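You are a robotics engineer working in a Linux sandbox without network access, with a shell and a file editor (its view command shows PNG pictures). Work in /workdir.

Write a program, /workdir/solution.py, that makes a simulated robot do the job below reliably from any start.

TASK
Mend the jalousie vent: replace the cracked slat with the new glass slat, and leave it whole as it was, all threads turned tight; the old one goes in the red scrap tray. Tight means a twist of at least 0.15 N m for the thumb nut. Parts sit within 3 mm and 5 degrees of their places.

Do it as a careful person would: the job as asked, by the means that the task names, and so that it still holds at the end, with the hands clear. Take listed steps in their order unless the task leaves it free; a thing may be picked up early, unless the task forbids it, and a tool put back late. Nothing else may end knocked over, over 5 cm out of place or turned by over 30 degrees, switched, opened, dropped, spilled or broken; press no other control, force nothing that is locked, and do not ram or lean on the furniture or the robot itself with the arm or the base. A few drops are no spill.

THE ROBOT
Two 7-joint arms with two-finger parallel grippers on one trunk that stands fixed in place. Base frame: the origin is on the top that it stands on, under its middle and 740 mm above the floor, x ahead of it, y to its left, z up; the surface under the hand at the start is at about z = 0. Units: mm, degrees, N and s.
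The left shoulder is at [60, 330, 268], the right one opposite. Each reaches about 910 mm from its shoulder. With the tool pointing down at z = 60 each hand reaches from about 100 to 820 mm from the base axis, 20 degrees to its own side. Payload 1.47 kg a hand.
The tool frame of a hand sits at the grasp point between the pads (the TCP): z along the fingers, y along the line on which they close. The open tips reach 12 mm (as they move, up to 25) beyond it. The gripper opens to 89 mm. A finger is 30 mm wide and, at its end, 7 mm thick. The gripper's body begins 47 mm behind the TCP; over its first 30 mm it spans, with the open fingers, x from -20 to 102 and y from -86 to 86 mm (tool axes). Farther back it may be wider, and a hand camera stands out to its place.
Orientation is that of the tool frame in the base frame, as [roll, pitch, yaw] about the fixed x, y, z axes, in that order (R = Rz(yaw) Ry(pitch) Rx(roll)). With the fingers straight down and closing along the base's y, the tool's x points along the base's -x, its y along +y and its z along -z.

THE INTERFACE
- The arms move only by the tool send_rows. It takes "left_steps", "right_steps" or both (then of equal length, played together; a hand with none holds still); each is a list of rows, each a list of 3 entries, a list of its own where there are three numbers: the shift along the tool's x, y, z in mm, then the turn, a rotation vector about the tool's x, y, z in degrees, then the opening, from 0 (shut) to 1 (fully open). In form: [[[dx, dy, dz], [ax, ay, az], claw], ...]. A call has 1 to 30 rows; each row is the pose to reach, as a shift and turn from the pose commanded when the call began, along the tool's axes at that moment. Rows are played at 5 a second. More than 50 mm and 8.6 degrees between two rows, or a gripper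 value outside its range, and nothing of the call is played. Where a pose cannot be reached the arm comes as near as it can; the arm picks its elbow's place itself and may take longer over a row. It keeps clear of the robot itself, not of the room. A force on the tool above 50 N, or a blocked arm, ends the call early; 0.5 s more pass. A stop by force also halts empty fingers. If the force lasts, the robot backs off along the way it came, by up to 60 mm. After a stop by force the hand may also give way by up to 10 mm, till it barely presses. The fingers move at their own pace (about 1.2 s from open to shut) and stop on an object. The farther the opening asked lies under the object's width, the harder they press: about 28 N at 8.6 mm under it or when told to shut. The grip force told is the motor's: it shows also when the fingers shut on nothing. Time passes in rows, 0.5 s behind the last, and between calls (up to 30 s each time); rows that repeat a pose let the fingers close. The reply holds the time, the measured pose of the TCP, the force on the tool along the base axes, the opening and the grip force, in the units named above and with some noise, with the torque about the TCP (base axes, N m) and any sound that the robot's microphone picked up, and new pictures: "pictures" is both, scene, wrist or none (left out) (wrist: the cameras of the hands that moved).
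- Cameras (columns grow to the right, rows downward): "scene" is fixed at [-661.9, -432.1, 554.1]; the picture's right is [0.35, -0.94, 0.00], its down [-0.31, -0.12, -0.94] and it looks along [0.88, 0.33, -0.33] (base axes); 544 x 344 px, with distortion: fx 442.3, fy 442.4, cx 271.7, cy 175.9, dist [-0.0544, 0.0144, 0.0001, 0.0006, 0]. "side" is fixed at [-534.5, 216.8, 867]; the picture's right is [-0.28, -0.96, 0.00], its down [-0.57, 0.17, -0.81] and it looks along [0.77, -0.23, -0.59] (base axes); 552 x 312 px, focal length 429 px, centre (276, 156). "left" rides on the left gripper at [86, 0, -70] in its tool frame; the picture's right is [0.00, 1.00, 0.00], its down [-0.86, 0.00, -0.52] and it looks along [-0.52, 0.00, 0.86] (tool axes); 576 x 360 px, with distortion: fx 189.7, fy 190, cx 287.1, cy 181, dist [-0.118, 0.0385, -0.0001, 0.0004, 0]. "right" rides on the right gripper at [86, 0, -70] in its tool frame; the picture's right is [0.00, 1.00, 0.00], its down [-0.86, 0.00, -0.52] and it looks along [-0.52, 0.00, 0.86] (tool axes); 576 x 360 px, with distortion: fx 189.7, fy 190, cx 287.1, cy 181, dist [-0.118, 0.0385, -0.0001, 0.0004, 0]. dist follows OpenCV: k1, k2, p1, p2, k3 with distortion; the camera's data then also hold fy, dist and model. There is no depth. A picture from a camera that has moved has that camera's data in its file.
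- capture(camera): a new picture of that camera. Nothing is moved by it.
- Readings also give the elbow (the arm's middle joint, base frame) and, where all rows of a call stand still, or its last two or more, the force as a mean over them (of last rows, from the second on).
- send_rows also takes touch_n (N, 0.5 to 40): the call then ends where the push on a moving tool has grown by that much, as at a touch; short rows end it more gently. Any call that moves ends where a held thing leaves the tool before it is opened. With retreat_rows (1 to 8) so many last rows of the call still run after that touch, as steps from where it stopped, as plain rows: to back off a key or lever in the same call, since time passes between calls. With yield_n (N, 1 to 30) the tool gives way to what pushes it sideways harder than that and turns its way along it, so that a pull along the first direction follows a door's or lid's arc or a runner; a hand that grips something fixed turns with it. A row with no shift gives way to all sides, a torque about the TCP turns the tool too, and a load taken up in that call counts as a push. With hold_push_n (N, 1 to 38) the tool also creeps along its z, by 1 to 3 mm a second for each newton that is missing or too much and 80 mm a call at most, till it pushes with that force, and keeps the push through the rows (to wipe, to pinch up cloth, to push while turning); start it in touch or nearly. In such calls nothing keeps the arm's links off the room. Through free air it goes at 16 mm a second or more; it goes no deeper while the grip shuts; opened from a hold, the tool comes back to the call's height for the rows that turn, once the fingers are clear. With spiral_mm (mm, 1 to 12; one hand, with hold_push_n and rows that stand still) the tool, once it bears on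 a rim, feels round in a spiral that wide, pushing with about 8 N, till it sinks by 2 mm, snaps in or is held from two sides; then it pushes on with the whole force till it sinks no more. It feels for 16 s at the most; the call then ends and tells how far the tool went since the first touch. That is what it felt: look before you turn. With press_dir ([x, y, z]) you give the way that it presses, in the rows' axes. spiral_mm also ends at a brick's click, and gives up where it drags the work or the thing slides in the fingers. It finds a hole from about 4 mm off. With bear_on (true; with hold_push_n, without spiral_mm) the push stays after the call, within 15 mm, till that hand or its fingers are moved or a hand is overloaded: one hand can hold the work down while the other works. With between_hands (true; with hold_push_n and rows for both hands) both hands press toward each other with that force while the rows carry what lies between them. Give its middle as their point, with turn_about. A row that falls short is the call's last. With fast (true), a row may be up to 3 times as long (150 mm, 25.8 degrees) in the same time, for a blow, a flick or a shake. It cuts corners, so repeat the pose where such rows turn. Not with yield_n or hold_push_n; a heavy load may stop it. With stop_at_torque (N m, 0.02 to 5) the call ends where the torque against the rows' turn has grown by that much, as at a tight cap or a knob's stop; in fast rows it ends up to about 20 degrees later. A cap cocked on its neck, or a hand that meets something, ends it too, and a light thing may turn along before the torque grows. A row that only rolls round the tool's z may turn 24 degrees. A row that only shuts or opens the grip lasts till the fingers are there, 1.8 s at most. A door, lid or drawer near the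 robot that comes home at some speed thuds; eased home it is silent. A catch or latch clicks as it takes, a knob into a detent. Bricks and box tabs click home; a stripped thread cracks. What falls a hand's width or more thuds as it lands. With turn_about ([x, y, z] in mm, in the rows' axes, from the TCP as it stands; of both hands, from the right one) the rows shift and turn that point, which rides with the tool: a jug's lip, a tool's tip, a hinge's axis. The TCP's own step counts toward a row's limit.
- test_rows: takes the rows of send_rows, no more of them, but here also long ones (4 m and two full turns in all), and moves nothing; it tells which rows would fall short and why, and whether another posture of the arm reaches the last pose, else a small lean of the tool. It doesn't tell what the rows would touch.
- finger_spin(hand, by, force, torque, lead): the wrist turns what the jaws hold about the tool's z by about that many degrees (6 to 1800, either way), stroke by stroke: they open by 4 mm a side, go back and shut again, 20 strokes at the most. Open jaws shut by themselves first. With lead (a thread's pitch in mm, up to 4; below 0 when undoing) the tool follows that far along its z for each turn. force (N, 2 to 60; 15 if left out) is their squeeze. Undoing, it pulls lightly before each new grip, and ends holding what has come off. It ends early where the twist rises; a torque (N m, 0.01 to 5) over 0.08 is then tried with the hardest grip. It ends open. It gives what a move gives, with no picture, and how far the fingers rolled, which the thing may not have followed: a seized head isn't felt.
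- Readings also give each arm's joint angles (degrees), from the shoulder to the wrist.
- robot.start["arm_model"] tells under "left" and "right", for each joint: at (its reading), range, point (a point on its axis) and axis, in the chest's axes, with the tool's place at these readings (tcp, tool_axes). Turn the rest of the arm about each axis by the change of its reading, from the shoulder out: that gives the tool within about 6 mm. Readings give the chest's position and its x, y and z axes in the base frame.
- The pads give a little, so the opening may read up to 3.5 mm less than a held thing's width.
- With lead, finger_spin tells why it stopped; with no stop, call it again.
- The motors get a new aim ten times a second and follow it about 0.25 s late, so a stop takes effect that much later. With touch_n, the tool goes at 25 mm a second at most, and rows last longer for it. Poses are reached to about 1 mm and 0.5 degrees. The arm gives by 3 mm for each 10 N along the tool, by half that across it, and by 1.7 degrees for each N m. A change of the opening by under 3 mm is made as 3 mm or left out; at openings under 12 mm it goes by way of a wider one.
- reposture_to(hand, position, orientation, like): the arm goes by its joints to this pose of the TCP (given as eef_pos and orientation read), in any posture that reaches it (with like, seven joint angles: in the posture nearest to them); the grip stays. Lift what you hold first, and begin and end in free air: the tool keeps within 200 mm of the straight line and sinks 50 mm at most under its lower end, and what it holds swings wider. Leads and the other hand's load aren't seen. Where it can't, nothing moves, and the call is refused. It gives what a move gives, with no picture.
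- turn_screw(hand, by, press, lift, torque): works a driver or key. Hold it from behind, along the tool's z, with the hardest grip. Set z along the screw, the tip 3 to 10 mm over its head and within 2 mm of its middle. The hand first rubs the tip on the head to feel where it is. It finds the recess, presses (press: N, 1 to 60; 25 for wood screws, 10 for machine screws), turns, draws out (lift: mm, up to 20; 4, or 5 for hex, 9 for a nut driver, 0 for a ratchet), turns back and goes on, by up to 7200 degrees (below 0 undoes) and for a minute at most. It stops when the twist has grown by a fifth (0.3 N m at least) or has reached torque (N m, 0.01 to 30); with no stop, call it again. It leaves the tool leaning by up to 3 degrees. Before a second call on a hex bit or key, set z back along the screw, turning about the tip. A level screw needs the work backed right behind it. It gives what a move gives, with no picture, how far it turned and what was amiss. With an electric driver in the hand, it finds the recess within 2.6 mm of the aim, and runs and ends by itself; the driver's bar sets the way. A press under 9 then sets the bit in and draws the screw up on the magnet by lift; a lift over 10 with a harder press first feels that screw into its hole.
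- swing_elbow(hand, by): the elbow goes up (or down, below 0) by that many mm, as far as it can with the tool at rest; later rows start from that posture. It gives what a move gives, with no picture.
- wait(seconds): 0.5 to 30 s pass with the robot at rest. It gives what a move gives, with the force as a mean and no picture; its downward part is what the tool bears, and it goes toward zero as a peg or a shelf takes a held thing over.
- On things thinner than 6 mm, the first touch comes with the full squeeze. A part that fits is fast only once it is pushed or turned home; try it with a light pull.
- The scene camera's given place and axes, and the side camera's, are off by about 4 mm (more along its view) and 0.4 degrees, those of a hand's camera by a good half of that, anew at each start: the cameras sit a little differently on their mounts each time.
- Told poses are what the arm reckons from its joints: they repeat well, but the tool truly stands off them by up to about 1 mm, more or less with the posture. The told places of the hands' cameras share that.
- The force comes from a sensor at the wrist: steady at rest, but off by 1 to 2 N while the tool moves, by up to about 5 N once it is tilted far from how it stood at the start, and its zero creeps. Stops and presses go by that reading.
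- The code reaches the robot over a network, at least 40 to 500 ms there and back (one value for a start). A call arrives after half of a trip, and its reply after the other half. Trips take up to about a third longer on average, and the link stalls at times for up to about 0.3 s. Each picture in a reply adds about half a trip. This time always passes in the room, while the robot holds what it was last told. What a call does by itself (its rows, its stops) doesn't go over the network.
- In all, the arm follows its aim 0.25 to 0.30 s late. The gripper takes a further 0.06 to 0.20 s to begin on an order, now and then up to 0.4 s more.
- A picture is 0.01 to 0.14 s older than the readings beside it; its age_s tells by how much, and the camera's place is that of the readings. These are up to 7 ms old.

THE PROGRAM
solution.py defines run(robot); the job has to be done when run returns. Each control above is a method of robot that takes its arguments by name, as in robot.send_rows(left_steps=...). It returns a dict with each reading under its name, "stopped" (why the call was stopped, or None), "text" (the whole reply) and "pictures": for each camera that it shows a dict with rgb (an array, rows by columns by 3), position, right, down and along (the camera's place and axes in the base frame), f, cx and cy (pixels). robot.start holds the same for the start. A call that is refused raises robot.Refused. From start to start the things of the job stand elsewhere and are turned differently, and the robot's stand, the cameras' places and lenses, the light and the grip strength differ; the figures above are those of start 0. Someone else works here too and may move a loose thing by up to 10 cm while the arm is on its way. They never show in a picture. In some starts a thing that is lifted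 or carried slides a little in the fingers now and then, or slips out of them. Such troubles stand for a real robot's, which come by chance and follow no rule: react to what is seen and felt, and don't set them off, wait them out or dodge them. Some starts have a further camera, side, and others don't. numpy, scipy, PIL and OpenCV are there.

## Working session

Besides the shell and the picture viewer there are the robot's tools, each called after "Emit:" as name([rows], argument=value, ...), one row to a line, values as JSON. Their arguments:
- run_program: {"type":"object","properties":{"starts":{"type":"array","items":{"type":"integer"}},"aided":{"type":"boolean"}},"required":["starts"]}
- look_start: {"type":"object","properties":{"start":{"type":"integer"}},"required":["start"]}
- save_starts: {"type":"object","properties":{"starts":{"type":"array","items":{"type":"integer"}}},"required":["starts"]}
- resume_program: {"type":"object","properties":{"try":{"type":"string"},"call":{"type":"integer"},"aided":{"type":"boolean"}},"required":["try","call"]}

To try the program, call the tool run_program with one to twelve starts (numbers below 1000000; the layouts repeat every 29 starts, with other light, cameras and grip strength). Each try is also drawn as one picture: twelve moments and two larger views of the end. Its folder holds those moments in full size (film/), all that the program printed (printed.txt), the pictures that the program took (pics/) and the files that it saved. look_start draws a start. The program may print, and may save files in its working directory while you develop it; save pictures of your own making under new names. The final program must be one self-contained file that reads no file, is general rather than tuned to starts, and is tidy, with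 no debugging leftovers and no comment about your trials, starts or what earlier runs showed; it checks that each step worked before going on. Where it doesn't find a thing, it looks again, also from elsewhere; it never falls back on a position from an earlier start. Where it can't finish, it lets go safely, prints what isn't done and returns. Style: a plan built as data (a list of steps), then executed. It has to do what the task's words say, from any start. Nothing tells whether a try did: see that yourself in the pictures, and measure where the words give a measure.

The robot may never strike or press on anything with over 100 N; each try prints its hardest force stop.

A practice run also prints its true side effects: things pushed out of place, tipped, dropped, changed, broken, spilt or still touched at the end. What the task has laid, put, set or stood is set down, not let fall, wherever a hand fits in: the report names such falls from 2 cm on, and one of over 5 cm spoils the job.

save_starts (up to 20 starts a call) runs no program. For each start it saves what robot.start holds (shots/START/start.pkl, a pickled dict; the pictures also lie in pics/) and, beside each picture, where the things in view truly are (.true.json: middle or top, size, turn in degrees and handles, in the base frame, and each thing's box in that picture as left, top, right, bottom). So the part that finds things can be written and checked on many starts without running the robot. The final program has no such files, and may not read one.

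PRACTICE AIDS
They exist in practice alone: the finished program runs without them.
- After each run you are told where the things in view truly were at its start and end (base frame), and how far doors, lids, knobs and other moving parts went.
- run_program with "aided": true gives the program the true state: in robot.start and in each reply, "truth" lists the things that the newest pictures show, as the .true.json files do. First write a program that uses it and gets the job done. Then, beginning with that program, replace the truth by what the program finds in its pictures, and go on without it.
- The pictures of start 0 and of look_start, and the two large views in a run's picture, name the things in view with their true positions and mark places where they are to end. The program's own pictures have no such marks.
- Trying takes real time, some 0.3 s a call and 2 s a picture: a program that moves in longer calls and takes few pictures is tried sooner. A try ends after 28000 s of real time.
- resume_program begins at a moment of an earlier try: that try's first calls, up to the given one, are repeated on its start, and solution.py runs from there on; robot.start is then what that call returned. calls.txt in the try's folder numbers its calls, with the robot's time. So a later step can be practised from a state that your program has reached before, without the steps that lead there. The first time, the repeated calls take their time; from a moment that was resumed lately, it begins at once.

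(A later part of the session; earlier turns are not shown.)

```bash
cd /workdir; cat src/60_worker.py
```

```text
# ---------------------------------------------------------------- choosing hands and grasps

DETOUR, FORK = 20.0, 55.0


class Chooser:
    """Chooses the hand, the grasp and the lane for each leg of a part's way."""

    def __init__(self, scene, planner, table):
        self.scene, self.planner, self.table = scene, planner, table

    def rate(self, hand, part, lanes, **options):
        obstacles, openings = self.scene.obstacles(part), [part.kind.approach(lane.grasp) for lane in lanes]
        rated = [self.planner.rate(hand, [lane for lane, own in zip(lanes, openings) if own == opening], opening, obstacles, **options)
                 for opening in set(openings)]
        return sorted(itertools.chain(*rated), key=lambda lane: lane.cost)

    def puts(self, hand, part, target, grasps):
        """For each of the grasps that serves, by its identity, the best lane into the target."""
        seats = target.seats(hand, part)
        lanes = [lane for seat, cost in seats for grasp in grasps for lane in target.lanes_in(part, seat, grasp, cost)]
        return {id(lane.grasp): lane for lane in reversed(self.rate(hand, part, lanes))}

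    def put(self, hand, part, target):
        return next(iter(self.puts(hand, part, target, [part.grasp]).values()), None)

    def takes(self, part, held, puts):
        """The grasps with which the other hand can take over a part that is held so, each with its cost, the best first."""
        options = []
        for grasp, alike in itertools.product(part.kind.grasps, part.kind.alike):
            room = room_between_grippers(part, held, alike @ grasp)
            if room > 16:
                onward = puts[id(grasp)].cost if id(grasp) in puts else DETOUR
                options.append((onward + max(35 - room, 0) / 8, alike, grasp))
        return sorted(options, key=lambda option: option[0])

    def pick(self, part, target, preferred):
        """The hand and the lane to take the part with, or None. The grasp has to serve for the target, or else for the table."""
        lanes = [lane for seat, cost in part.kind.either_way(part.pose) for grasp, more in part.place.grasps(part)
                 for lane in part.place.lanes_out(part, seat, grasp, cost + more)]
        picks = {hand: self.rate(hand, part, lanes) for hand in self.planner.hands.values()}
        usual = list(part.kind.grasps) if part.kind is SLAT else []
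        puts = {hand: self.puts(hand, part, target, {id(grasp): grasp for grasp in usual + [lane.grasp for lane in own[:25]]}.values())
                for hand, own in picks.items()}
        options = []
        for hand, lane in ((hand, lane) for hand, own in picks.items() for lane in own):
            cost = lane.cost + 0.5 * (hand is not preferred) + abs((lane.grasp @ shift(z=PAD))[0, 3]) / 20 + tilt_of(lane.grasp @ DOWN) / 60
            if id(lane.grasp) in puts[hand]:
                options.append((cost + puts[hand][id(lane.grasp)].cost, hand, lane))
            elif part.kind is SLAT:
                takes = self.takes(part, lane.grasp, puts[self.planner.other(hand)])
                options.append((cost + DETOUR / 2 + (takes[0][0] if takes else 2 * DETOUR), hand, lane))
        if not options:
            return None if target is self.table else self.pick(part, self.table, preferred)
        return min(options, key=lambda option: option[0])[1:]

    def midair(self, giver, part, taken):
        """Poses for the held part, with their costs, in which each hand comes at it from its own side."""
        own, other = (carry(grasp, (0, 0, -170)) for grasp in (part.grasp, taken))
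        middle, left = (part.grasp + taken)[:3, 3] / 2, unit(own - other) * giver.arm.side
        ahead = unit(np.cross(left, (own + other) / 2 - middle))
        meeting = np.eye(4)
        meeting[:3] = np.column_stack([ahead, left, np.cross(ahead, left), middle])
        choices = lattice((300, 390, 480), (-160, -80, 0, 80, 160), (110, 180, 260, 340))
        poses = np.array([flat(x, y, yaw, z) @ turn(y=-lean) @ inverse(meeting)
                          for x, y, z in choices for yaw in (-30, 0, 30) for lean in (0, 35)])
        skins = carry_each(poses, part.kind.skin)
        room = np.minimum(self.scene.obstacles(part).distance(skins), skins[..., 2]).min(axis=1)
        return [(pose, self.planner.hazard(skin) / 2) for pose, skin, free in zip(poses, skins, room) if free > 35]

    def meeting(self, giver, part, target):
        """The lanes of the hand that holds the part out, and of the one that takes it on toward the target."""
        taker, options = self.planner.other(giver), []
        for onward, alike, grasp in self.takes(part, part.grasp, self.puts(taker, part, target, part.kind.grasps)):
            if options and onward > min(option[0] for option in options) - 2:
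                break
            takes = [Lane(seat @ alike, grasp, -grasp[:3, 2], 50.0, cost) for seat, cost in self.midair(giver, part, alike @ grasp)]
            shows = [Lane(take.seat @ inverse(alike), part.grasp, -part.grasp[:3, 2], 50.0, take.cost)
                     for take in self.rate(taker, part, takes)]
            for show in self.rate(giver, part, shows)[:12]:
                takes = self.rate(taker, part, [Lane(show.seat @ alike, grasp, -grasp[:3, 2], 50.0)], other_joints=giver.arm.reach(show))
                options += [(onward + show.cost + take.cost, show, take) for take in takes]
        if not options:
            raise Trouble(f"the {part.name} can't be handed over")
        return min(options, key=lambda option: option[0])[1:]

    def viewpoint(self, hand, spot, lowest):
        """The best lane for the hand to roll its camera round over the spot, or None."""
        inward = unit((hand.arm.shoulder - spot) * (1, 1, 0))
        lanes = [Lane(flat(*(spot + inward * back)[:2], yaw, lowest + more), DOWN, UP, 0.0, (abs(back) + more) / 200, sweep=144)
                 for back in (-150, -70, 0, 60, 120, 200) for more in (0, 60, 140, 220) for yaw in range(0, 360, 30)]
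        return next(iter(self.planner.rate(hand, lanes, hand.opening, self.scene.obstacles())), None)

    def either_hand(self, thing, lanes, opening):
        """The hand that follows one of the lanes to the thing best, and that lane."""
        options = [(hand, lane) for hand in self.planner.hands.values()
                   for lane in self.planner.rate(hand, lanes, opening, self.scene.obstacles(thing))]
        if not options:
            raise Trouble(f"neither hand can get at the {thing.name}")
        return min(options, key=lambda option: option[1].cost)

    def raising(self, leaflet):
        """The hand and the lane that bring the open jaws round the top edge of a toppled leaflet, and swing it up."""
        lanes = []
        for along, skew, roll in itertools.product(range(-180, 181, 15), (-30, 0, 30), (0, 180)):
            def fork(share, back=0.0):
                edge = leaflet.pose @ tipped(-TOPPLED * share) @ BOARD[0] @ shift(along, 138 + back)
                return edge @ turn(x=120 + (skew - 30) * share) @ turn(z=roll)

            swing = tuple(map(fork, np.linspace(0, 1, 11)))
            lanes.append(Lane(np.eye(4), fork(0, back=60), UP, 100.0, abs(abs(along) - 150) / 100, onward=swing))
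        return self.either_hand(leaflet, lanes, FORK)

    def drawing(self, part):
        """The hand and the lane that set the shut fingertips on a part, and draw it to where it has more room."""
        skin, others = carry(part.pose, part.kind.skin), self.scene.obstacles(part)

        def room(points):
            return np.min([others.distance(points), beyond_balls(points, self.planner.fixed), 60 - self.planner.beyond_table(points)])

        ways = [carry(turn(z=yaw), (length, 0, 0)) for yaw in range(0, 360, 15) for length in (25, 50)]
        way = max(ways, key=lambda way: sum(room(skin + way * share) for share in (0.2, 0.6, 1)))
        top, axis = shift(*skin.mean(axis=0)[:2], skin[:, 2].max()), unit(np.cross(UP, way))
        tools = [shift(*unit(way) * off) @ top @ turn(*axis * lean) @ flat(0, 0, yaw, finger_tip(0)) @ DOWN
                 for off in (0, 7) for lean in (0, 12, 24, 36) for yaw in range(0, 360, 20)]
        lanes = [Lane(np.eye(4), tool, UP, 60.0, tilt_of(tool @ DOWN) / 20, onward=(shift(*way) @ tool,)) for tool in tools]
        return self.either_hand(part, lanes, 0.0)


# ---------------------------------------------------------------- doing the job

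SAFE_HEIGHT = 380.0
ATTEMPTS, MOST_STEPS = 14, 44


class Worker:
    """Moves parts from place to place, and puts right what goes amiss on the way."""

    def __init__(self, robot):
        self.robot, self.scene = robot, Scene()
        self.hands = {name: Hand(robot, name) for name in HANDS}
        self.hand = self.hands["right"]
        self.planner = Planner(self.scene, self.hands)
        self.table = Table(self.scene, self.planner)
        self.choose = Chooser(self.scene, self.planner, self.table)
        self.places = {"table": self.table, "scrap tray": Tray(self.scene, self.scene.tray)}
        for name, kind in (("first nut", Stud), ("second nut", Stud), ("keeper bar", Posts), ("new slat", Holder)):
            self.note_home(self.scene[name], kind)

    def note_home(self, part, kind):
        part.place = self.places[f"{part.name}'s seat"] = kind(self.scene, part.bearer, part.local.copy())

    def change_to(self, hand):
        self.planner.park(self.planner.other(hand))
        self.hand = hand

    def go_to(self, hand, lane, opening):
        self.change_to(hand)
        hand.set_jaws(opening)
        self.planner.travel(hand, lane.joints)

    def park_both(self):
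        try:
            self.planner.park(self.hands["left"])
        except Trouble:
            self.planner.park(self.hands["right"])
        for hand in self.hands.values():
            self.planner.park(hand)

    # Looking around

    def glance(self):
        """The views of all the cameras as they stand."""
        fixed = [name for name in self.robot.start["pictures"] if name not in HANDS]
        return [View(self.robot.capture(camera=name)["pictures"][name]) for name in fixed] + [hand.look() for hand in self.hands.values()]

    def overviews(self):
        """Gives ever more views of the table: from the room, from the parked hands and from their lookouts."""
        self.park_both()
        views = self.glance()
        for posture in LOOKOUTS:
            for hand in self.hands.values():
                self.planner.travel(hand, posture)
                views.append(hand.look())
                self.planner.park(hand)
            yield views

    def watch_leaflet(self):
        """Someone may shift the leaflet, which is tall enough to be in the arms' way."""
        leaflet = self.scene.leaflet
        if leaflet.pose is not None:
            found = self.scene.find(leaflet, self.glance(), leaflet.pose[:2, 3] - 130, leaflet.pose[:2, 3] + 130)
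            if found and apart(found.pose, leaflet.pose)[1] < 45:
                leaflet.local = found.pose

    def survey(self):
        if len(self.scene.standing()) == 4:
            return
        for hand in self.hands.values():
            hand.move(raised(hand.pose, max(SAFE_HEIGHT - hand.pose[2, 3], 0)))
        if not any(self.scene.find_all(views) for views in self.overviews()):
            missing = [thing.name for thing in self.scene.things if thing.local is None]
            if missing != ["leaflet"]:
                raise Trouble(f"the {' and the '.join(missing)} can't be found")

    def raise_leaflet(self):
        """Stands the leaflet up if it has toppled over. What it has hidden has to be found anew."""
        leaflet = self.scene.leaflet
        if leaflet.pose is None or tilt_of(leaflet.pose) < 30:
            return
        hand, lane = self.choose.raising(leaflet)
        self.go_to(hand, lane, FORK)
        for pose in lane.poses()[1:]:
            hand.exit = Exit(-pose[:3, 2], carry(pose, (0, 0, -80)), FORK, hand.force)
            if hand.move(pose, pace=5, touch_n=10):
                raise Trouble("something is in the way")
        leaflet.local = levelled(leaflet.pose @ tipped(-TOPPLED))
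        self.get_clear()
        self.park_both()
        if self.scene.find_toppled_leaflet(self.glance()):
            raise Trouble("the leaflet doesn't stay up")
        for thing in (self.scene.frame, self.scene.holder):
            thing.lose()

    def viewpoints(self, spot, height=200):
        """The hands that can look at the spot from close by, each with its lane, the best first."""
        options = [(hand, self.choose.viewpoint(hand, spot, height)) for hand in self.hands.values()]
        options = sorted((option for option in options if option[1]), key=lambda option: option[1].cost)
        if not options:
            raise Trouble("neither hand can get close enough to look")
        return options

    def look_around(self, hand, lane):
        """Views from three sides."""
        self.go_to(hand, lane, hand.opening)
        views = []
        for roll in (-0.5, 1, -0.5):
            hand.roll(roll * lane.sweep)
            views.append(hand.look())
        return views

    def inspect_vent(self):
        """Measures the vent with each hand, which also shows how its camera sits, and finds the cracked slat."""
        frame, all_views = self.scene.frame, []
        for hand, lane in reversed(self.viewpoints(frame.pose[:3, 3])):
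            hand.mount = np.eye(4)
            views = self.look_around(hand, lane)
            self.scene.follow(frame, views[-1:], far=True)
            found = self.scene.measure(frame, levelled(frame.pose), views, ON_TABLE, (10, 6, 3, 2, 2), with_mount=True)
            if found.convincing:
                frame.local, hand.mount = found.pose, found.mount
                for view in views:
                    view.pose = view.told @ hand.mount
                all_views += views
        if not all_views:
            self.find_again(frame)
        slat = self.scene.taped_slat(all_views)
        if not slat:
            raise Trouble("no slat is seen to be cracked")
        slat.name = "cracked slat"
        for slat in self.scene.slats:
            self.note_home(slat, Clips)

    def find_again(self, thing):
        """For a thing that isn't where it was seen: looks for it all over the table, and has the step begun again."""
        self.get_clear()
        if isinstance(thing.kind, Part):
            thing.lose()
        else:
            close = self.hand.look()
            sightings = (self.scene.find(thing, [close, *views], *WHOLE_TABLE) for views in self.overviews())
            thing.local = next((found.pose for found in sightings if found and apart(found.pose, thing.pose)[0] > 8), thing.local)
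        raise Trouble(f"the {thing.name} isn't where it was seen")

    def search_around(self, part, spot, reach, height, views):
        """Adds views from that height over the spot to the earlier ones, and looks for the part in all of them."""
        views += self.look_around(*self.viewpoints(spot, height)[0])
        found = self.scene.measure(self.scene.frame, levelled(self.scene.frame.pose), views, ON_TABLE, (10, 6, 3, 2))
        if found.convincing:
            self.scene.frame.local = found.pose
        seats = [place.base.pose @ place.seat for place in self.places.values() if place.kind is part.kind]
        return self.scene.find_lost(part, views, spot, reach, seats)

    def recover(self, part):
        """Finds a part that has got away, and notes the seat that it may have fallen into."""
        if part.pose is not None:
            part.lose()
        views = []
        pose = self.search_around(part, (part.last_seen @ part.kind.middle)[:3, 3] * (1, 1, 0.3), 200, 200, views)
        if pose is None:
            sightings = (self.scene.find_lost(part, wide, vec(500, 0, 0), 650) for wide in self.overviews())
            pose, views = next((pose for pose in sightings if pose is not None), None), []
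        if pose is not None:
            pose = self.search_around(part, (pose @ part.kind.middle)[:3, 3], 80, 100 + part.kind.size[0] / 4, views)
        if pose is None:
            raise Trouble(f"the {part.name} can't be found")
        seats = ((place, place.holds(part, pose)) for place in self.places.values())
        place, seat = next((option for option in seats if option[1] is not None), (Anywhere(self.scene), pose))
        part.rest(seat, place.base, place)

    # Moving a part

    def check_grip(self, part, *views):
        """Measures the part in the jaws anew. If it has gone far, its way has to be planned anew."""
        before = part.pose
        self.scene.follow_in_jaws(part, views)
        if np.any(np.greater(apart(before, part.pose), (20, 8))):
            raise Trouble(f"the {part.name} has slid in the fingers")

    def aim(self, place, anchor, lane, far=False):
        """Looks, and moves the lane's seat along with the thing that it lies on."""
        view = self.hand.look()
        if anchor:
            before, seat = anchor.pose, lane.seat
            if not place.follow(self.hand, anchor, view, far):
                self.find_again(anchor)
            lane.seat = anchor.pose @ inverse(before) @ seat
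            if np.any(np.greater(apart(seat, lane.seat), (20, 12) if far else (6, 4))):
                raise Trouble(f"the {anchor.name} has moved")
        if self.hand.load:
            self.check_grip(self.hand.load, view)
            lane.grasp = self.hand.load.grasp
        if not self.planner.in_reach(self.hand, lane):
            raise Trouble("the way in has to be chosen anew")

    def close_in(self, part, place, anchor, lane, distance):
        """Takes the tool down the lane by sight, to that distance from the seat."""
        hand = self.hand
        self.planner.travel(hand, lane.joints)
        self.aim(place, anchor, lane, far=True)
        hand.move(lane.tool(lane.depth))
        hand.exit = Exit(lane.way, hand.pose[:3, 3], part.kind.approach(lane.grasp), hand.force)
        if place.one_try:
            hand.tries = TRIES_WITH_ONE_GRIP
        touched = hand.move(lane.tool(distance), pace=4, touch_n=6)
        if anchor:
            if touched:
                raise Trouble("something is in the way")
            self.aim(place, anchor, lane)
            hand.settle(lane.tool(distance))

    def get_clear(self):
        """Backs out of the lane that the hand is in. A part that sticks there is left there."""
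        hand = self.hand
        if hand.exit is None:
            return
        way = hand.exit.way
        if not hand.load:
            hand.set_jaws(max(hand.opening, hand.exit.opening))
        for _ in range(4):
            start = hand.pose
            if not hand.move(shift(*way * ((hand.exit.end - start[:3, 3]) @ way)) @ start, pace=4, touch_n=7):
                hand.exit = None
                return
            drag = hand.exit.force - hand.force
            if drag @ way > 6 or np.linalg.norm(drag) > 5 and apart(start, hand.pose)[0] < 2:
                break
        hand.move(start, pace=2, touch_n=9)
        if hand.load:
            hand.let_go()
        raise Trouble(f"the {hand.name} hand is caught")

    def hindrances(self, part):
        """What has to come off the vent to get at a part that lies by one of its slats, each with the name of its place."""
        seated = [(other, name) for name, place in self.places.items() for other in self.scene.things
                  if other.place is place and other.bearer is self.scene.frame and other is not part]
        skin = carry(part.pose, part.kind.skin)
        gap, slat = min(((SLAT.body.at(other.pose).distance(skin).min(), (other.name, name))
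                         for other, name in seated if other.kind is SLAT), default=(math.inf, None))
        return [(other.name, name) for kind in (NUT, BAR) for other, name in seated if other.kind is kind] + [slat] if gap < 30 else []

    def draw_out(self, part):
        hand, lane = self.choose.drawing(part)
        self.go_to(hand, lane, 0.0)
        hand.exit = Exit(UP, hand.pose[:3, 3], 0.0, hand.force)
        part.lose()
        if hand.move(lane.tool(-20), pace=2.5, touch_n=3):
            goal = lane.onward[0] @ inverse(lane.tool(0)) @ hand.pose
            hand.move(goal, pace=4, hold_push_n=6, press_dir=(-UP @ hand.pose[:3, :3]).tolist())

    def make_room(self, part):
        """For a part that no hand can take: others make way for it in the vent, or else it is drawn into the open."""
        if self.scene.within_vent((part.pose @ part.kind.middle)[:3, 3]) > 0 and self.hindrances(part):
            raise InTheWay(part.name, self.hindrances(part))
        if part.bearer is None and carry(part.pose, part.kind.skin)[:, 2].min() < 8:
            self.draw_out(part)

    def fetch(self, part, target):
        choice = self.choose.pick(part, target, self.hand)
        if not choice:
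            self.make_room(part)
            raise Trouble(f"neither hand can take the {part.name} as it lies")
        hand, lane = choice
        self.change_to(hand)
        hand.set_jaws(part.kind.approach(lane.grasp))
        self.close_in(part, part.place, part.bearer or part, lane, 5)
        if hand.move(lane.tool(0), pace=2, touch_n=5):
            hand.move(shift(*lane.way * 1.5) @ hand.pose)
        part.place.free(hand, part, lane)
        self.get_clear()

    def hand_over(self, part, target):
        giver, taker = self.hand, self.planner.other(self.hand)
        giver.tries += 1
        show, take = self.choose.meeting(giver, part, target)
        self.planner.travel(giver, giver.arm.reach(show))
        taker.set_jaws(part.kind.approach(take.grasp))
        self.planner.travel(taker, take.joints)
        try:
            self.check_grip(part, giver.look(taker), taker.look(giver))
            take.seat = part.pose @ inverse(show.seat) @ take.seat
            taker.settle(take.tool(take.depth))
            if taker.move(take.tool(0), pace=3, touch_n=5):
                raise Trouble(f"the {taker.name} hand doesn't get round the {part.name}")
            taker.settle(take.tool(0))
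            taker.set_jaws(part.kind.squeeze(take.grasp))
            if not taker.feels(part, take.grasp):
                raise Trouble(f"the {taker.name} hand has missed the {part.name}")
            giver.let_go()
            taker.take(part, take.seat, take.grasp)
            self.hand = taker
        finally:
            empty = self.planner.other(self.hand)
            empty.set_jaws(max(empty.opening, part.kind.approach(take.grasp)))
            empty.move(empty.pose @ shift(z=-take.depth), pace=5)
            self.planner.park(empty)

    def deliver(self, part, target):
        """Puts the held part in the target, if need be with the other hand. If it won't go in as it is held, it is set down."""
        self.scene.follow_in_jaws(part, [self.hand.look()])
        if self.hand.tries >= TRIES_WITH_ONE_GRIP and target is not self.table:
            self.set_down()
            raise Trouble(f"the {part.name} has to be taken anew")
        for _ in range(3):
            lane = self.choose.put(self.hand, part, target)
            if lane or part.kind is not SLAT:
                break
            self.hand_over(part, target)
        if not lane:
            self.hand.tries = TRIES_WITH_ONE_GRIP
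            raise Trouble(f"the {part.name} can't be put there as it is held")
        self.hand.tries += 1
        self.close_in(part, target, target.base, lane, target.near)
        target.enter(self.hand, part, lane)
        self.get_clear()
        if part.place is target and target.shows(part, self.hand.look()):
            return
        self.recover(part)
        if part.place is not target and not target.will_do(part):
            raise Trouble(f"the {part.name} doesn't lie as it should")

    def move_part(self, part, target):
        part, target = self.scene[part], self.places[target]
        self.watch_leaflet()
        if self.hand.load is not part:
            if part.pose is None or isinstance(part.place, Anywhere):
                self.recover(part)
            if target.will_do(part):
                return
            self.fetch(part, target)
        self.deliver(part, target)

    def set_down(self):
        if self.hand.load:
            self.deliver(self.hand.load, self.table)

    def let_down(self):
        """Lowers what the hand still holds onto whatever is under it, and lets go."""
        hand = self.hand
        if hand.load:
            hand.exit = Exit(UP, hand.pose[:3, 3], 0.0, hand.force)
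            if not hand.move(raised(hand.pose, -hand.pose[2, 3]), pace=4, touch_n=3):
                raise Trouble(f"nothing bears the {hand.load.name}")
            hand.let_go()
            self.get_clear()

    def attempt(self, action, *arguments):
        """Does the action, and if it meets with trouble, again in other postures. Tells whether it got done."""
        self.planner.shunned.clear()
        for _ in range(ATTEMPTS):
            try:
                self.get_clear()
                action(self, *arguments)
                return True
            except (Trouble, self.robot.Refused) as trouble:
                print(f"  trouble: {trouble}")
                self.planner.shunned.append((self.hand, self.hand.joints))
        return False


PLAN = [
    ("find the vent, the new slat and the scrap tray", Worker.survey),
    ("stand the leaflet up, should it have toppled", Worker.raise_leaflet),
    ("find what was hidden", Worker.survey),
    ("find the cracked slat", Worker.inspect_vent),
    ("undo the first thumb nut", Worker.move_part, "first nut", "table"),
    ("undo the second thumb nut", Worker.move_part, "second nut", "table"),
    ("take the keeper bar off", Worker.move_part, "keeper bar", "table"),
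    ("lay the cracked slat in the scrap tray", Worker.move_part, "cracked slat", "scrap tray"),
    ("fit the new slat", Worker.move_part, "new slat", "cracked slat's seat"),
    ("put the keeper bar back", Worker.move_part, "keeper bar", "keeper bar's seat"),
    ("tighten the first thumb nut", Worker.move_part, "first nut", "first nut's seat"),
    ("tighten the second thumb nut", Worker.move_part, "second nut", "second nut's seat"),
]


def detour(step, part, hindrances):
    """The steps that lay the hindrances aside, do the step and put them back. A nut waits on the table till they are back."""
    def aside(name):
        return f"lay the {name} aside", Worker.move_part, name, "table"

    clearing = [aside(name) for name, _ in hindrances]
    restoring = [(f"put the {name} back", Worker.move_part, name, place) for name, place in reversed(hindrances)]
    return clearing + ([aside(part)] + restoring + [step] if len(hindrances) > 1 else [step] + restoring)


def run(robot):
    worker, steps = Worker(robot), list(PLAN)
    for _ in range(MOST_STEPS):
        words, *step = steps[0]
        print(words)
        try:
            if not worker.attempt(*step):
                break
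            del steps[0]
        except InTheWay as blocked:
            steps[:1] = detour(steps[0], *blocked.args)
        if not steps:
            break
    undone = [words for words, *_ in steps]
    if not (worker.attempt(Worker.set_down) or worker.attempt(Worker.let_down)):
        undone.append("let go")
    if not worker.attempt(Worker.park_both):
        undone.append("take the hands clear")
    print(f"Not done: {'; '.join(undone)}." if undone else "The vent is mended.")
```

```bash
cd /workdir; cat src/28_scene.py src/26_things.py
```

```text
# ---------------------------------------------------------------- where the things are

WHOLE_TABLE = vec(0, -680), vec(1020, 680)
# How far off a thing may be, in mm and degrees: seen from close by, held in the jaws, and come to rest in its seat.
CLOSE_BY = vec(6, 6, 0.7, 0.1, 0.1, 3)
IN_JAWS = vec(3, 0.2, 1, 0.2, 4, 0.2)
IN_SEAT = vec(3, 3, 3, 3, 3, 3)
ANYHOW = vec(15, 15, 15, 25, 25, 25)


class Scene:
    """The things of the job, and what the pictures tell of their places."""

    def __init__(self):
        self.frame, self.holder = Thing("vent", FRAME), Thing("slat holder", HOLDER)
        self.tray, self.leaflet = Thing("scrap tray", TRAY), Thing("leaflet", LEAFLET)
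        self.slats = [Thing(f"slat {k + 1}", SLAT, seat, self.frame) for k, seat in enumerate(SLAT_SEATS)]
        self.things = [self.frame, self.tray, self.leaflet, self.holder, *self.slats,
                       Thing("new slat", SLAT, shift(z=10) @ turn(z=90), self.holder),
                       Thing("keeper bar", BAR, shift(z=POST_TOP), self.frame),
                       Thing("first nut", NUT, shift(-STUD_OFFSET, 0, BAR_TOP), self.frame),
                       Thing("second nut", NUT, shift(STUD_OFFSET, 0, BAR_TOP), self.frame)]

    def __getitem__(self, name):
        return next(thing for thing in self.things if thing.name == name)

    def standing(self):
        return [thing for thing in self.things if thing.bearer is None and thing.pose is not None]

    def riders(self, bearer):
        return [thing for thing in self.things if thing.bearer is bearer and thing.kind.snug]

    def boxes(self, *but):
        return sum((thing.kind.body.at(thing.pose) for thing in self.things if thing.pose is not None and thing not in but), Boxes())

    def obstacles(self, *but):
        """What the arms keep clear of. The leaflet is tall and seen only from afar, so it is given a wider berth."""
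        ignored = self.leaflet.pose is None or self.leaflet in but
        return self.boxes(*but) + (Boxes() if ignored else LEAFLET_BERTH.at(self.leaflet.pose))

    def within_vent(self, points):
        """How far inside of the vent's outline the points lie, seen from above."""
        return np.min(vec(160, 88) - np.abs(carry(inverse(self.frame.pose), points)[..., :2]), axis=-1)

    def shape_of(self, thing):
        solids = thing.kind.solids + [solid.at(rider.local) for rider in self.riders(thing) for solid in rider.kind.solids]
        own = sum((rider.kind.body.at(rider.local) for rider in self.things if rider.bearer is thing), thing.kind.body)
        return Shape(solids, 360 / thing.kind.turns, own if thing.kind is not TRAY else Boxes())

    def others(self, thing, colour=None):
        """The boxes of all but this thing and what it bears; with a colour, of the parts that are of it."""
        return self.boxes(*(other for other in self.things if thing in (other, other.bearer)
                            or colour and not (isinstance(other.kind, Part) and other.kind.solids[0].colour == colour)))

    def measure(self, thing, pose, views, spread, reaches=(6, 3, 2), **options):
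        return fit(self.shape_of(thing), pose, views, spread, reaches, self.others(thing), **options)

    def find(self, thing, views, low, high):
        """The best fit for a thing that stands on the table between two corners, or None."""
        shape, others, fits = self.shape_of(thing), self.others(thing), []
        peaks = search(shape, views, low, high, 10, 4, others)
        for pose, score in (peak for peak in peaks if peak[1] > max(0.12, peaks[0][1] / 2)):
            starts = [pose, pose @ turn(z=180)] if thing is self.leaflet else [pose]
            if len(shape.solids) == 1:
                starts += self.silhouettes(thing, shape, views, pose[:3, 3]).climb(np.array(starts * 20), ON_TABLE, resting=False)[:1]
            for found in (fit(shape, start, views, ON_TABLE, (10, 6, 4, 3), others) for start in starts):
                if found.support > 0.15 and found.agreeing > 15:
                    fits.append((score * found.support, len(fits), found))
        return max(fits)[-1] if fits else None

    def find_all(self, views):
        """Looks for the things that aren't found yet. Tells whether none is missing, or the leaflet lies over some."""
        for thing in (self.frame, self.tray, self.leaflet, self.holder):
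            found = thing.local is None and self.find(thing, views, *WHOLE_TABLE)
            if found:
                thing.local = found.pose
        return len(self.standing()) == 4 or self.leaflet.local is None and self.find_toppled_leaflet(views)

    def find_toppled_leaflet(self, views):
        found = self.find(Thing("leaflet", TOPPLED_LEAFLET), views, *WHOLE_TABLE)
        if found:
            self.leaflet.local = found.pose @ tipped(TOPPLED)
        return bool(found)

    def silhouettes(self, thing, shape, views, around):
        return Silhouettes(shape, views, self.others(thing), self.others(thing, shape.solids[0].colour), around)

    def confirm(self, part, view):
        """The fit of a part close to where it is taken to be."""
        return self.silhouettes(part, self.shape_of(part), [view], part.pose[:3, 3]).best_fit([part.pose], IN_SEAT)

    def follow(self, thing, views, far=False):
        """Measures a thing on the table anew from close by; with far, it may have been moved. Tells whether it is seen."""
        starts = [levelled(thing.pose)]
        if thing is self.frame:
            found = far and self.find(thing, views, thing.pose[:2, 3] - 130, thing.pose[:2, 3] + 130)
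            starts += [found.pose] if found and apart(found.pose, thing.pose)[1] < 60 else []
            found = max((self.measure(thing, start, views, CLOSE_BY, (10, 5, 3, 2)) for start in starts), key=lambda one: one.support)
        else:
            silhouettes = self.silhouettes(thing, self.shape_of(thing), views, thing.pose[:3, 3])
            if far:
                seeds = np.array([shift(*offset) @ starts[0] for offset in lattice(*[np.arange(-108, 109, 12)] * 2, 0)])
                starts += silhouettes.climb(seeds, ON_TABLE, resting=False)
            found = silhouettes.best_fit(starts, CLOSE_BY)
        if found.convincing:
            thing.local = found.pose
        return found.convincing

    def follow_in_jaws(self, part, views):
        """Measures how a held part has slid along the pads, and if that doesn't fit, how far it has swung between them.
        The hand's own camera sees a slat edge-on, and can't tell its swing."""
        pads = part.bearer.pose @ shift(z=PAD)
        grip = inverse(pads) @ part.pose
        silhouettes = self.silhouettes(part, Shape([solid.at(grip) for solid in part.kind.solids]), views, pads[:3, 3])
        found = silhouettes.best_fit([pads @ shift(x=along) for along in (0, -16, -8, 8, 16)], IN_JAWS)
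        if found.fill < 0.5 and (len(views) > 1 or part.kind.width(part.grasp) > 10):
            seeds = pads @ nudges(lattice((-10, 0, 10), (-8, 0, 8), range(-60, 61, 6)) @ np.eye(6)[[0, 2, 4]])
            found = silhouettes.best_fit([found.pose] + silhouettes.climb(seeds, vec(6, 0, 4, 0, 6, 0), resting=False), IN_JAWS)
        if found.convincing:
            part.rest(found.pose @ grip, part.bearer)

    def find_lost(self, part, views, around, reach, seats=()):
        """The pose of a part that lies anyhow within reach of that point, or None. It most likely lies in a seat or level."""
        middle = part.kind.middle
        shape = Shape([solid.at(inverse(middle)) for solid in part.kind.solids])
        silhouettes, random = self.silhouettes(part, shape, views, around), np.random.default_rng(0)
        across = np.arange(-reach, reach, 9)
        spots = lattice(across + around[0], across + around[1], np.arange(6, 125, 12)).reshape(len(across), -1, 3)
        shown = sum(shown for _, shown in silhouettes.look_up(spots)).ravel() - spots[..., 2].ravel() / 400
        spots = spots.reshape(-1, 3)[np.argsort(-shown)[:int(part.kind.size[0] * 2)]]
        sixes = random.normal(size=(4000, 6)) * vec(3, 3, 3, 12, 12, 0)
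        sixes[:, 3] = np.where(random.random(len(sixes)) < 0.5, sixes[:, 3], random.uniform(-180, 180, len(sixes)))
        seeds = np.array([flat(*spot[:2], random.uniform(0, 360), spot[2]) for spot in random.choice(spots, len(sixes))]) @ nudges(sixes)
        spread = ANYHOW * (1, 1, 1, 1, *[min(1, 100 / part.kind.size[0])] * 2)
        rough = silhouettes.best_fit(silhouettes.climb(seeds, spread, resting=True), IN_SEAT)
        if rough.fill < 0.4 or rough.area < part.kind.size[0] * 3:
            return None

        def sound(guesses):
            fits = (silhouettes.best_fit([guess], IN_SEAT) for guess in guesses)
            return [found for found in fits if found.support > rough.support - 0.05 and found.area > 0.8 * rough.area]

        seated = sound(seat @ middle for seat in seats if apart(seat @ middle, rough.pose)[0] < 40)
        lying = [found for found in sound(raised(levelled(rough.pose), rough.pose[2, 3]) @ lie for lie in part.kind.lies)
                 if abs(silhouettes.clearance(found.pose[None])[0]) < 2.4]
        return max(seated or lying or [rough], key=lambda found: found.area * (1 + found.support / 4)).pose @ inverse(middle)

    def taped_slat(self, views):
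        """The slat that is marked as cracked by blue tape, or None."""
        face = lattice(np.linspace(-65, 65, 40), 0, np.linspace(35, 73, 12))
        blue = [np.sum(evidence(views, "blue", carry(slat.pose, face), self.boxes(slat))) for slat in self.slats]
        second, first = sorted(blue)[-2:]
        return self.slats[np.argmax(blue)] if first > 2 * second + 2 else None


# ---------------------------------------------------------------- the things of the job

FULL_OPENING = 89.0
PAD = 17.0


@dataclasses.dataclass(eq=False)
class Kind:
    """What a thing looks like and the room it takes. Its origin is at its foot."""
    solids: list
    body: Boxes
    turns: int = 2
    snug: bool = True

    def __post_init__(self):
        self.alike = [turn(z=360 * k / self.turns) for k in range(self.turns)]
        self.skin = np.concatenate([
            carry(middle, lattice(*(np.linspace(-0.5, 0.5, 2 + int(length / 35)) * length for length in size)))
            for middle, size in self.body.boxes])


@dataclasses.dataclass(eq=False)
class Part(Kind):
    """A kind of thing that the hands move. A grasp is the tool's pose in the part's frame. The odd grasps are for
    a part that lies anyhow, the rests are the leans that it may then be set down with, the best first,
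    and the lies are the ways that it comes to lie on a level surface."""
    size: tuple = ()
    slack: float = 18.0
    flips: bool = True
    reversing_cost: float = 0.0
    grasps: tuple = ()
    odd_grasps: tuple = ()
    rests: tuple = ()
    lies: tuple = (turn(),)

    def __post_init__(self):
        super().__post_init__()
        self.middle = shift(z=self.size[2] / 2)
        self.alike += [alike @ shift(z=self.size[2]) @ DOWN for alike in self.alike if self.flips]

    def either_way(self, pose):
        """The poses that look the same as this one, each with its cost."""
        return [(pose @ alike, self.reversing_cost * (k > 0)) for k, alike in enumerate(self.alike)]

    def width(self, grasp):
        return round(float(self.size[np.argmax(np.abs(grasp[:3, 1]))]), 1)

    def approach(self, grasp):
        return min(self.width(grasp) + self.slack, FULL_OPENING - 2)

    def squeeze(self, grasp):
        return self.width(grasp) - 9 if self.width(grasp) > 21 else 0.0


def block(length, width, top, x=0.0, y=0.0):
    return shift(x, y, top / 2), vec(length, width, top)


def grasp_at(height, offset=0.0, lean=0.0):
    """The tool's pose when the pads, leaning within the x-z plane, lie on the point at that height."""
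    return shift(offset, 0, height) @ turn(y=lean) @ shift(z=PAD) @ DOWN


def tipped(angle):
    """The leaflet's pose when it is tipped back over the rear edge of its foot."""
    return shift(y=95) @ turn(x=-angle) @ shift(y=-95)


SIDES = (-1, 1)
STUD_OFFSET, STUD_TOP, POST_TOP, BAR_TOP, THREAD = 145.0, 107.0, 80.5, 92.5, 6.5
SLAT_SEATS = [shift(29.3 + 55 * k, 0, 44.3) @ turn(y=30.9) @ turn(z=90) @ shift(z=-37.5) for k in range(-2, 2)]
RAILS = ([block(320, 9.2, 46, y=83.4 * side) for side in SIDES]
         + [block(29.7, 152, 45.3, x=145.15 * side) for side in SIDES])
STUDS = [block(width, width, top, x=STUD_OFFSET * side) for side in SIDES for width, top in ((14, POST_TOP), (5, STUD_TOP))]
TRAY_WALLS = ([block(110, 185, 4)] + [block(4, 185, 35, x=53 * side) for side in SIDES]
              + [block(110, 4, 35, y=90.5 * side) for side in SIDES])
BOARD = shift(y=-94) @ turn(x=60) @ shift(y=150), vec(422, 301, 3)
PRINTED_SLATS = [Solid("glass", BOARD[0] @ shift(x, y, 2) @ turn(z=slant), (length, width, 1), top_only=True)
                 for x, y, slant, length, width in ((8, 54, 20, 76, 40), (2, -82, 20, 76, 28), (137, -85, 0, 80, 58))]

FRAME = Kind([Solid("white", *rail, top_only=True) for rail in RAILS], Boxes(RAILS + STUDS), turns=1)
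HOLDER = Kind([], Boxes([block(70, 100, 34)]))
TRAY = Kind([Solid("red", *block(110, 185, 35))], Boxes(TRAY_WALLS))
LEAFLET = Kind([Solid("white", *BOARD), *PRINTED_SLATS], Boxes([BOARD, block(420, 190, 6)]), turns=1)
LEAFLET_BERTH = Boxes([(BOARD[0], BOARD[1] + (24, 36, 20))])
TOPPLED = 75.0
TOPPLED_LEAFLET = Kind([solid.at(tipped(TOPPLED)) for solid in LEAFLET.solids], LEAFLET.body.at(tipped(TOPPLED)), turns=1)

NUT = Part(
    [Solid("yellow", shift(z=10), (27.7, 27.7, 11), sides=20), Solid("yellow", *block(18, 18, 4.5), sides=10)],
    Boxes([block(22, 22, 15.5)]), turns=12, size=(27.7, 27.7, 15.5), flips=False, grasps=(grasp_at(11),),
    lies=(turn(), DOWN, *(turn(z=yaw) @ turn(x=90) for yaw in range(0, 360, 30))),
    odd_grasps=tuple(grasp_at(height, offset * side, lean * side) for side in SIDES for height, offset, lean in (
        (11, 7, 0), (13, 0, 20), (13, 7, 20), (16, 3, 45), (14, 3, 65), (10, 0, 90),
        (0, 0, 115), (0, 0, 125), (1, 0, 150), (6, 3, 180))),
    rests=tuple(turn(y=lean) for lean in (0, -20, 20, -55, 55, -90, 90, 180)))
BAR = Part(
    [Solid("brown", *block(320, 22, 12))], Boxes([block(320, 22, 12)]), snug=False,
    size=(320, 22, 12), reversing_cost=4.0, lies=(turn(), turn(x=90)),
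    grasps=tuple(side @ grasp_at(10.5, 62) for side in (turn(), turn(z=180))),
    odd_grasps=tuple(across @ grasp_at(height, offset, lean) for across, height in ((turn(), 10.5), (shift(z=6) @ turn(x=90), 7))
                     for offset in (-100, -62, -20, 20, 62, 100) for lean in (0, math.copysign(25, offset))),
    rests=tuple(turn(x=lean) for lean in (0, -45, 45)))
SLAT = Part(
    [Solid("glass", *block(150, 6, 75))], Boxes([block(150, 6, 75)]), size=(150, 6, 75), slack=12.0, lies=(turn(x=90),),
    grasps=tuple(grasp_at(64, offset, lean) for offset in (0, -25, 25, -45, 45)
                 for lean in (0, -20, 20, -40, 40, -55, 55) if offset * lean >= 0),
    odd_grasps=tuple(grasp_at(height, offset * side, lean * side) for side in SIDES for height, offset, leans in (
        (64, 45, (-20, -40)), (66, 66, (-25, 0, 25, 45, 65, 90, 115)), (37.5, 66, (45, 70, 90))) for lean in leans)
    + tuple(shift(z=37.5) @ turn(x=90) @ grasp_at(height, offset, lean) for offset in (-64, -35, 0, 35, 64)
            for height, lean in ((-6, 0), (0, -25), (0, 25))),
    rests=(turn(x=90), turn(x=-90), turn(x=50), turn(x=-50), turn(x=50) @ turn(y=90), turn(x=50) @ turn(y=-90)))


class Thing:
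    """A thing, which lies on the table or rides on its bearer: another thing or a hand. Unless found, it has no pose."""

    def __init__(self, name, kind, local=None, bearer=None):
        self.name, self.kind, self.local, self.bearer, self.place, self.last_seen = name, kind, local, bearer, None, None

    @property
    def pose(self):
        if self.bearer is None:
            return self.local
        return None if self.bearer.pose is None else self.bearer.pose @ self.local

    @property
    def grasp(self):
        return inverse(self.local)

    def rest(self, pose, bearer=None, place=None):
        self.local, self.bearer, self.place = pose if bearer is None else inverse(bearer.pose) @ pose, bearer, place

    def lose(self):
        self.last_seen = self.pose
        self.rest(None)
```

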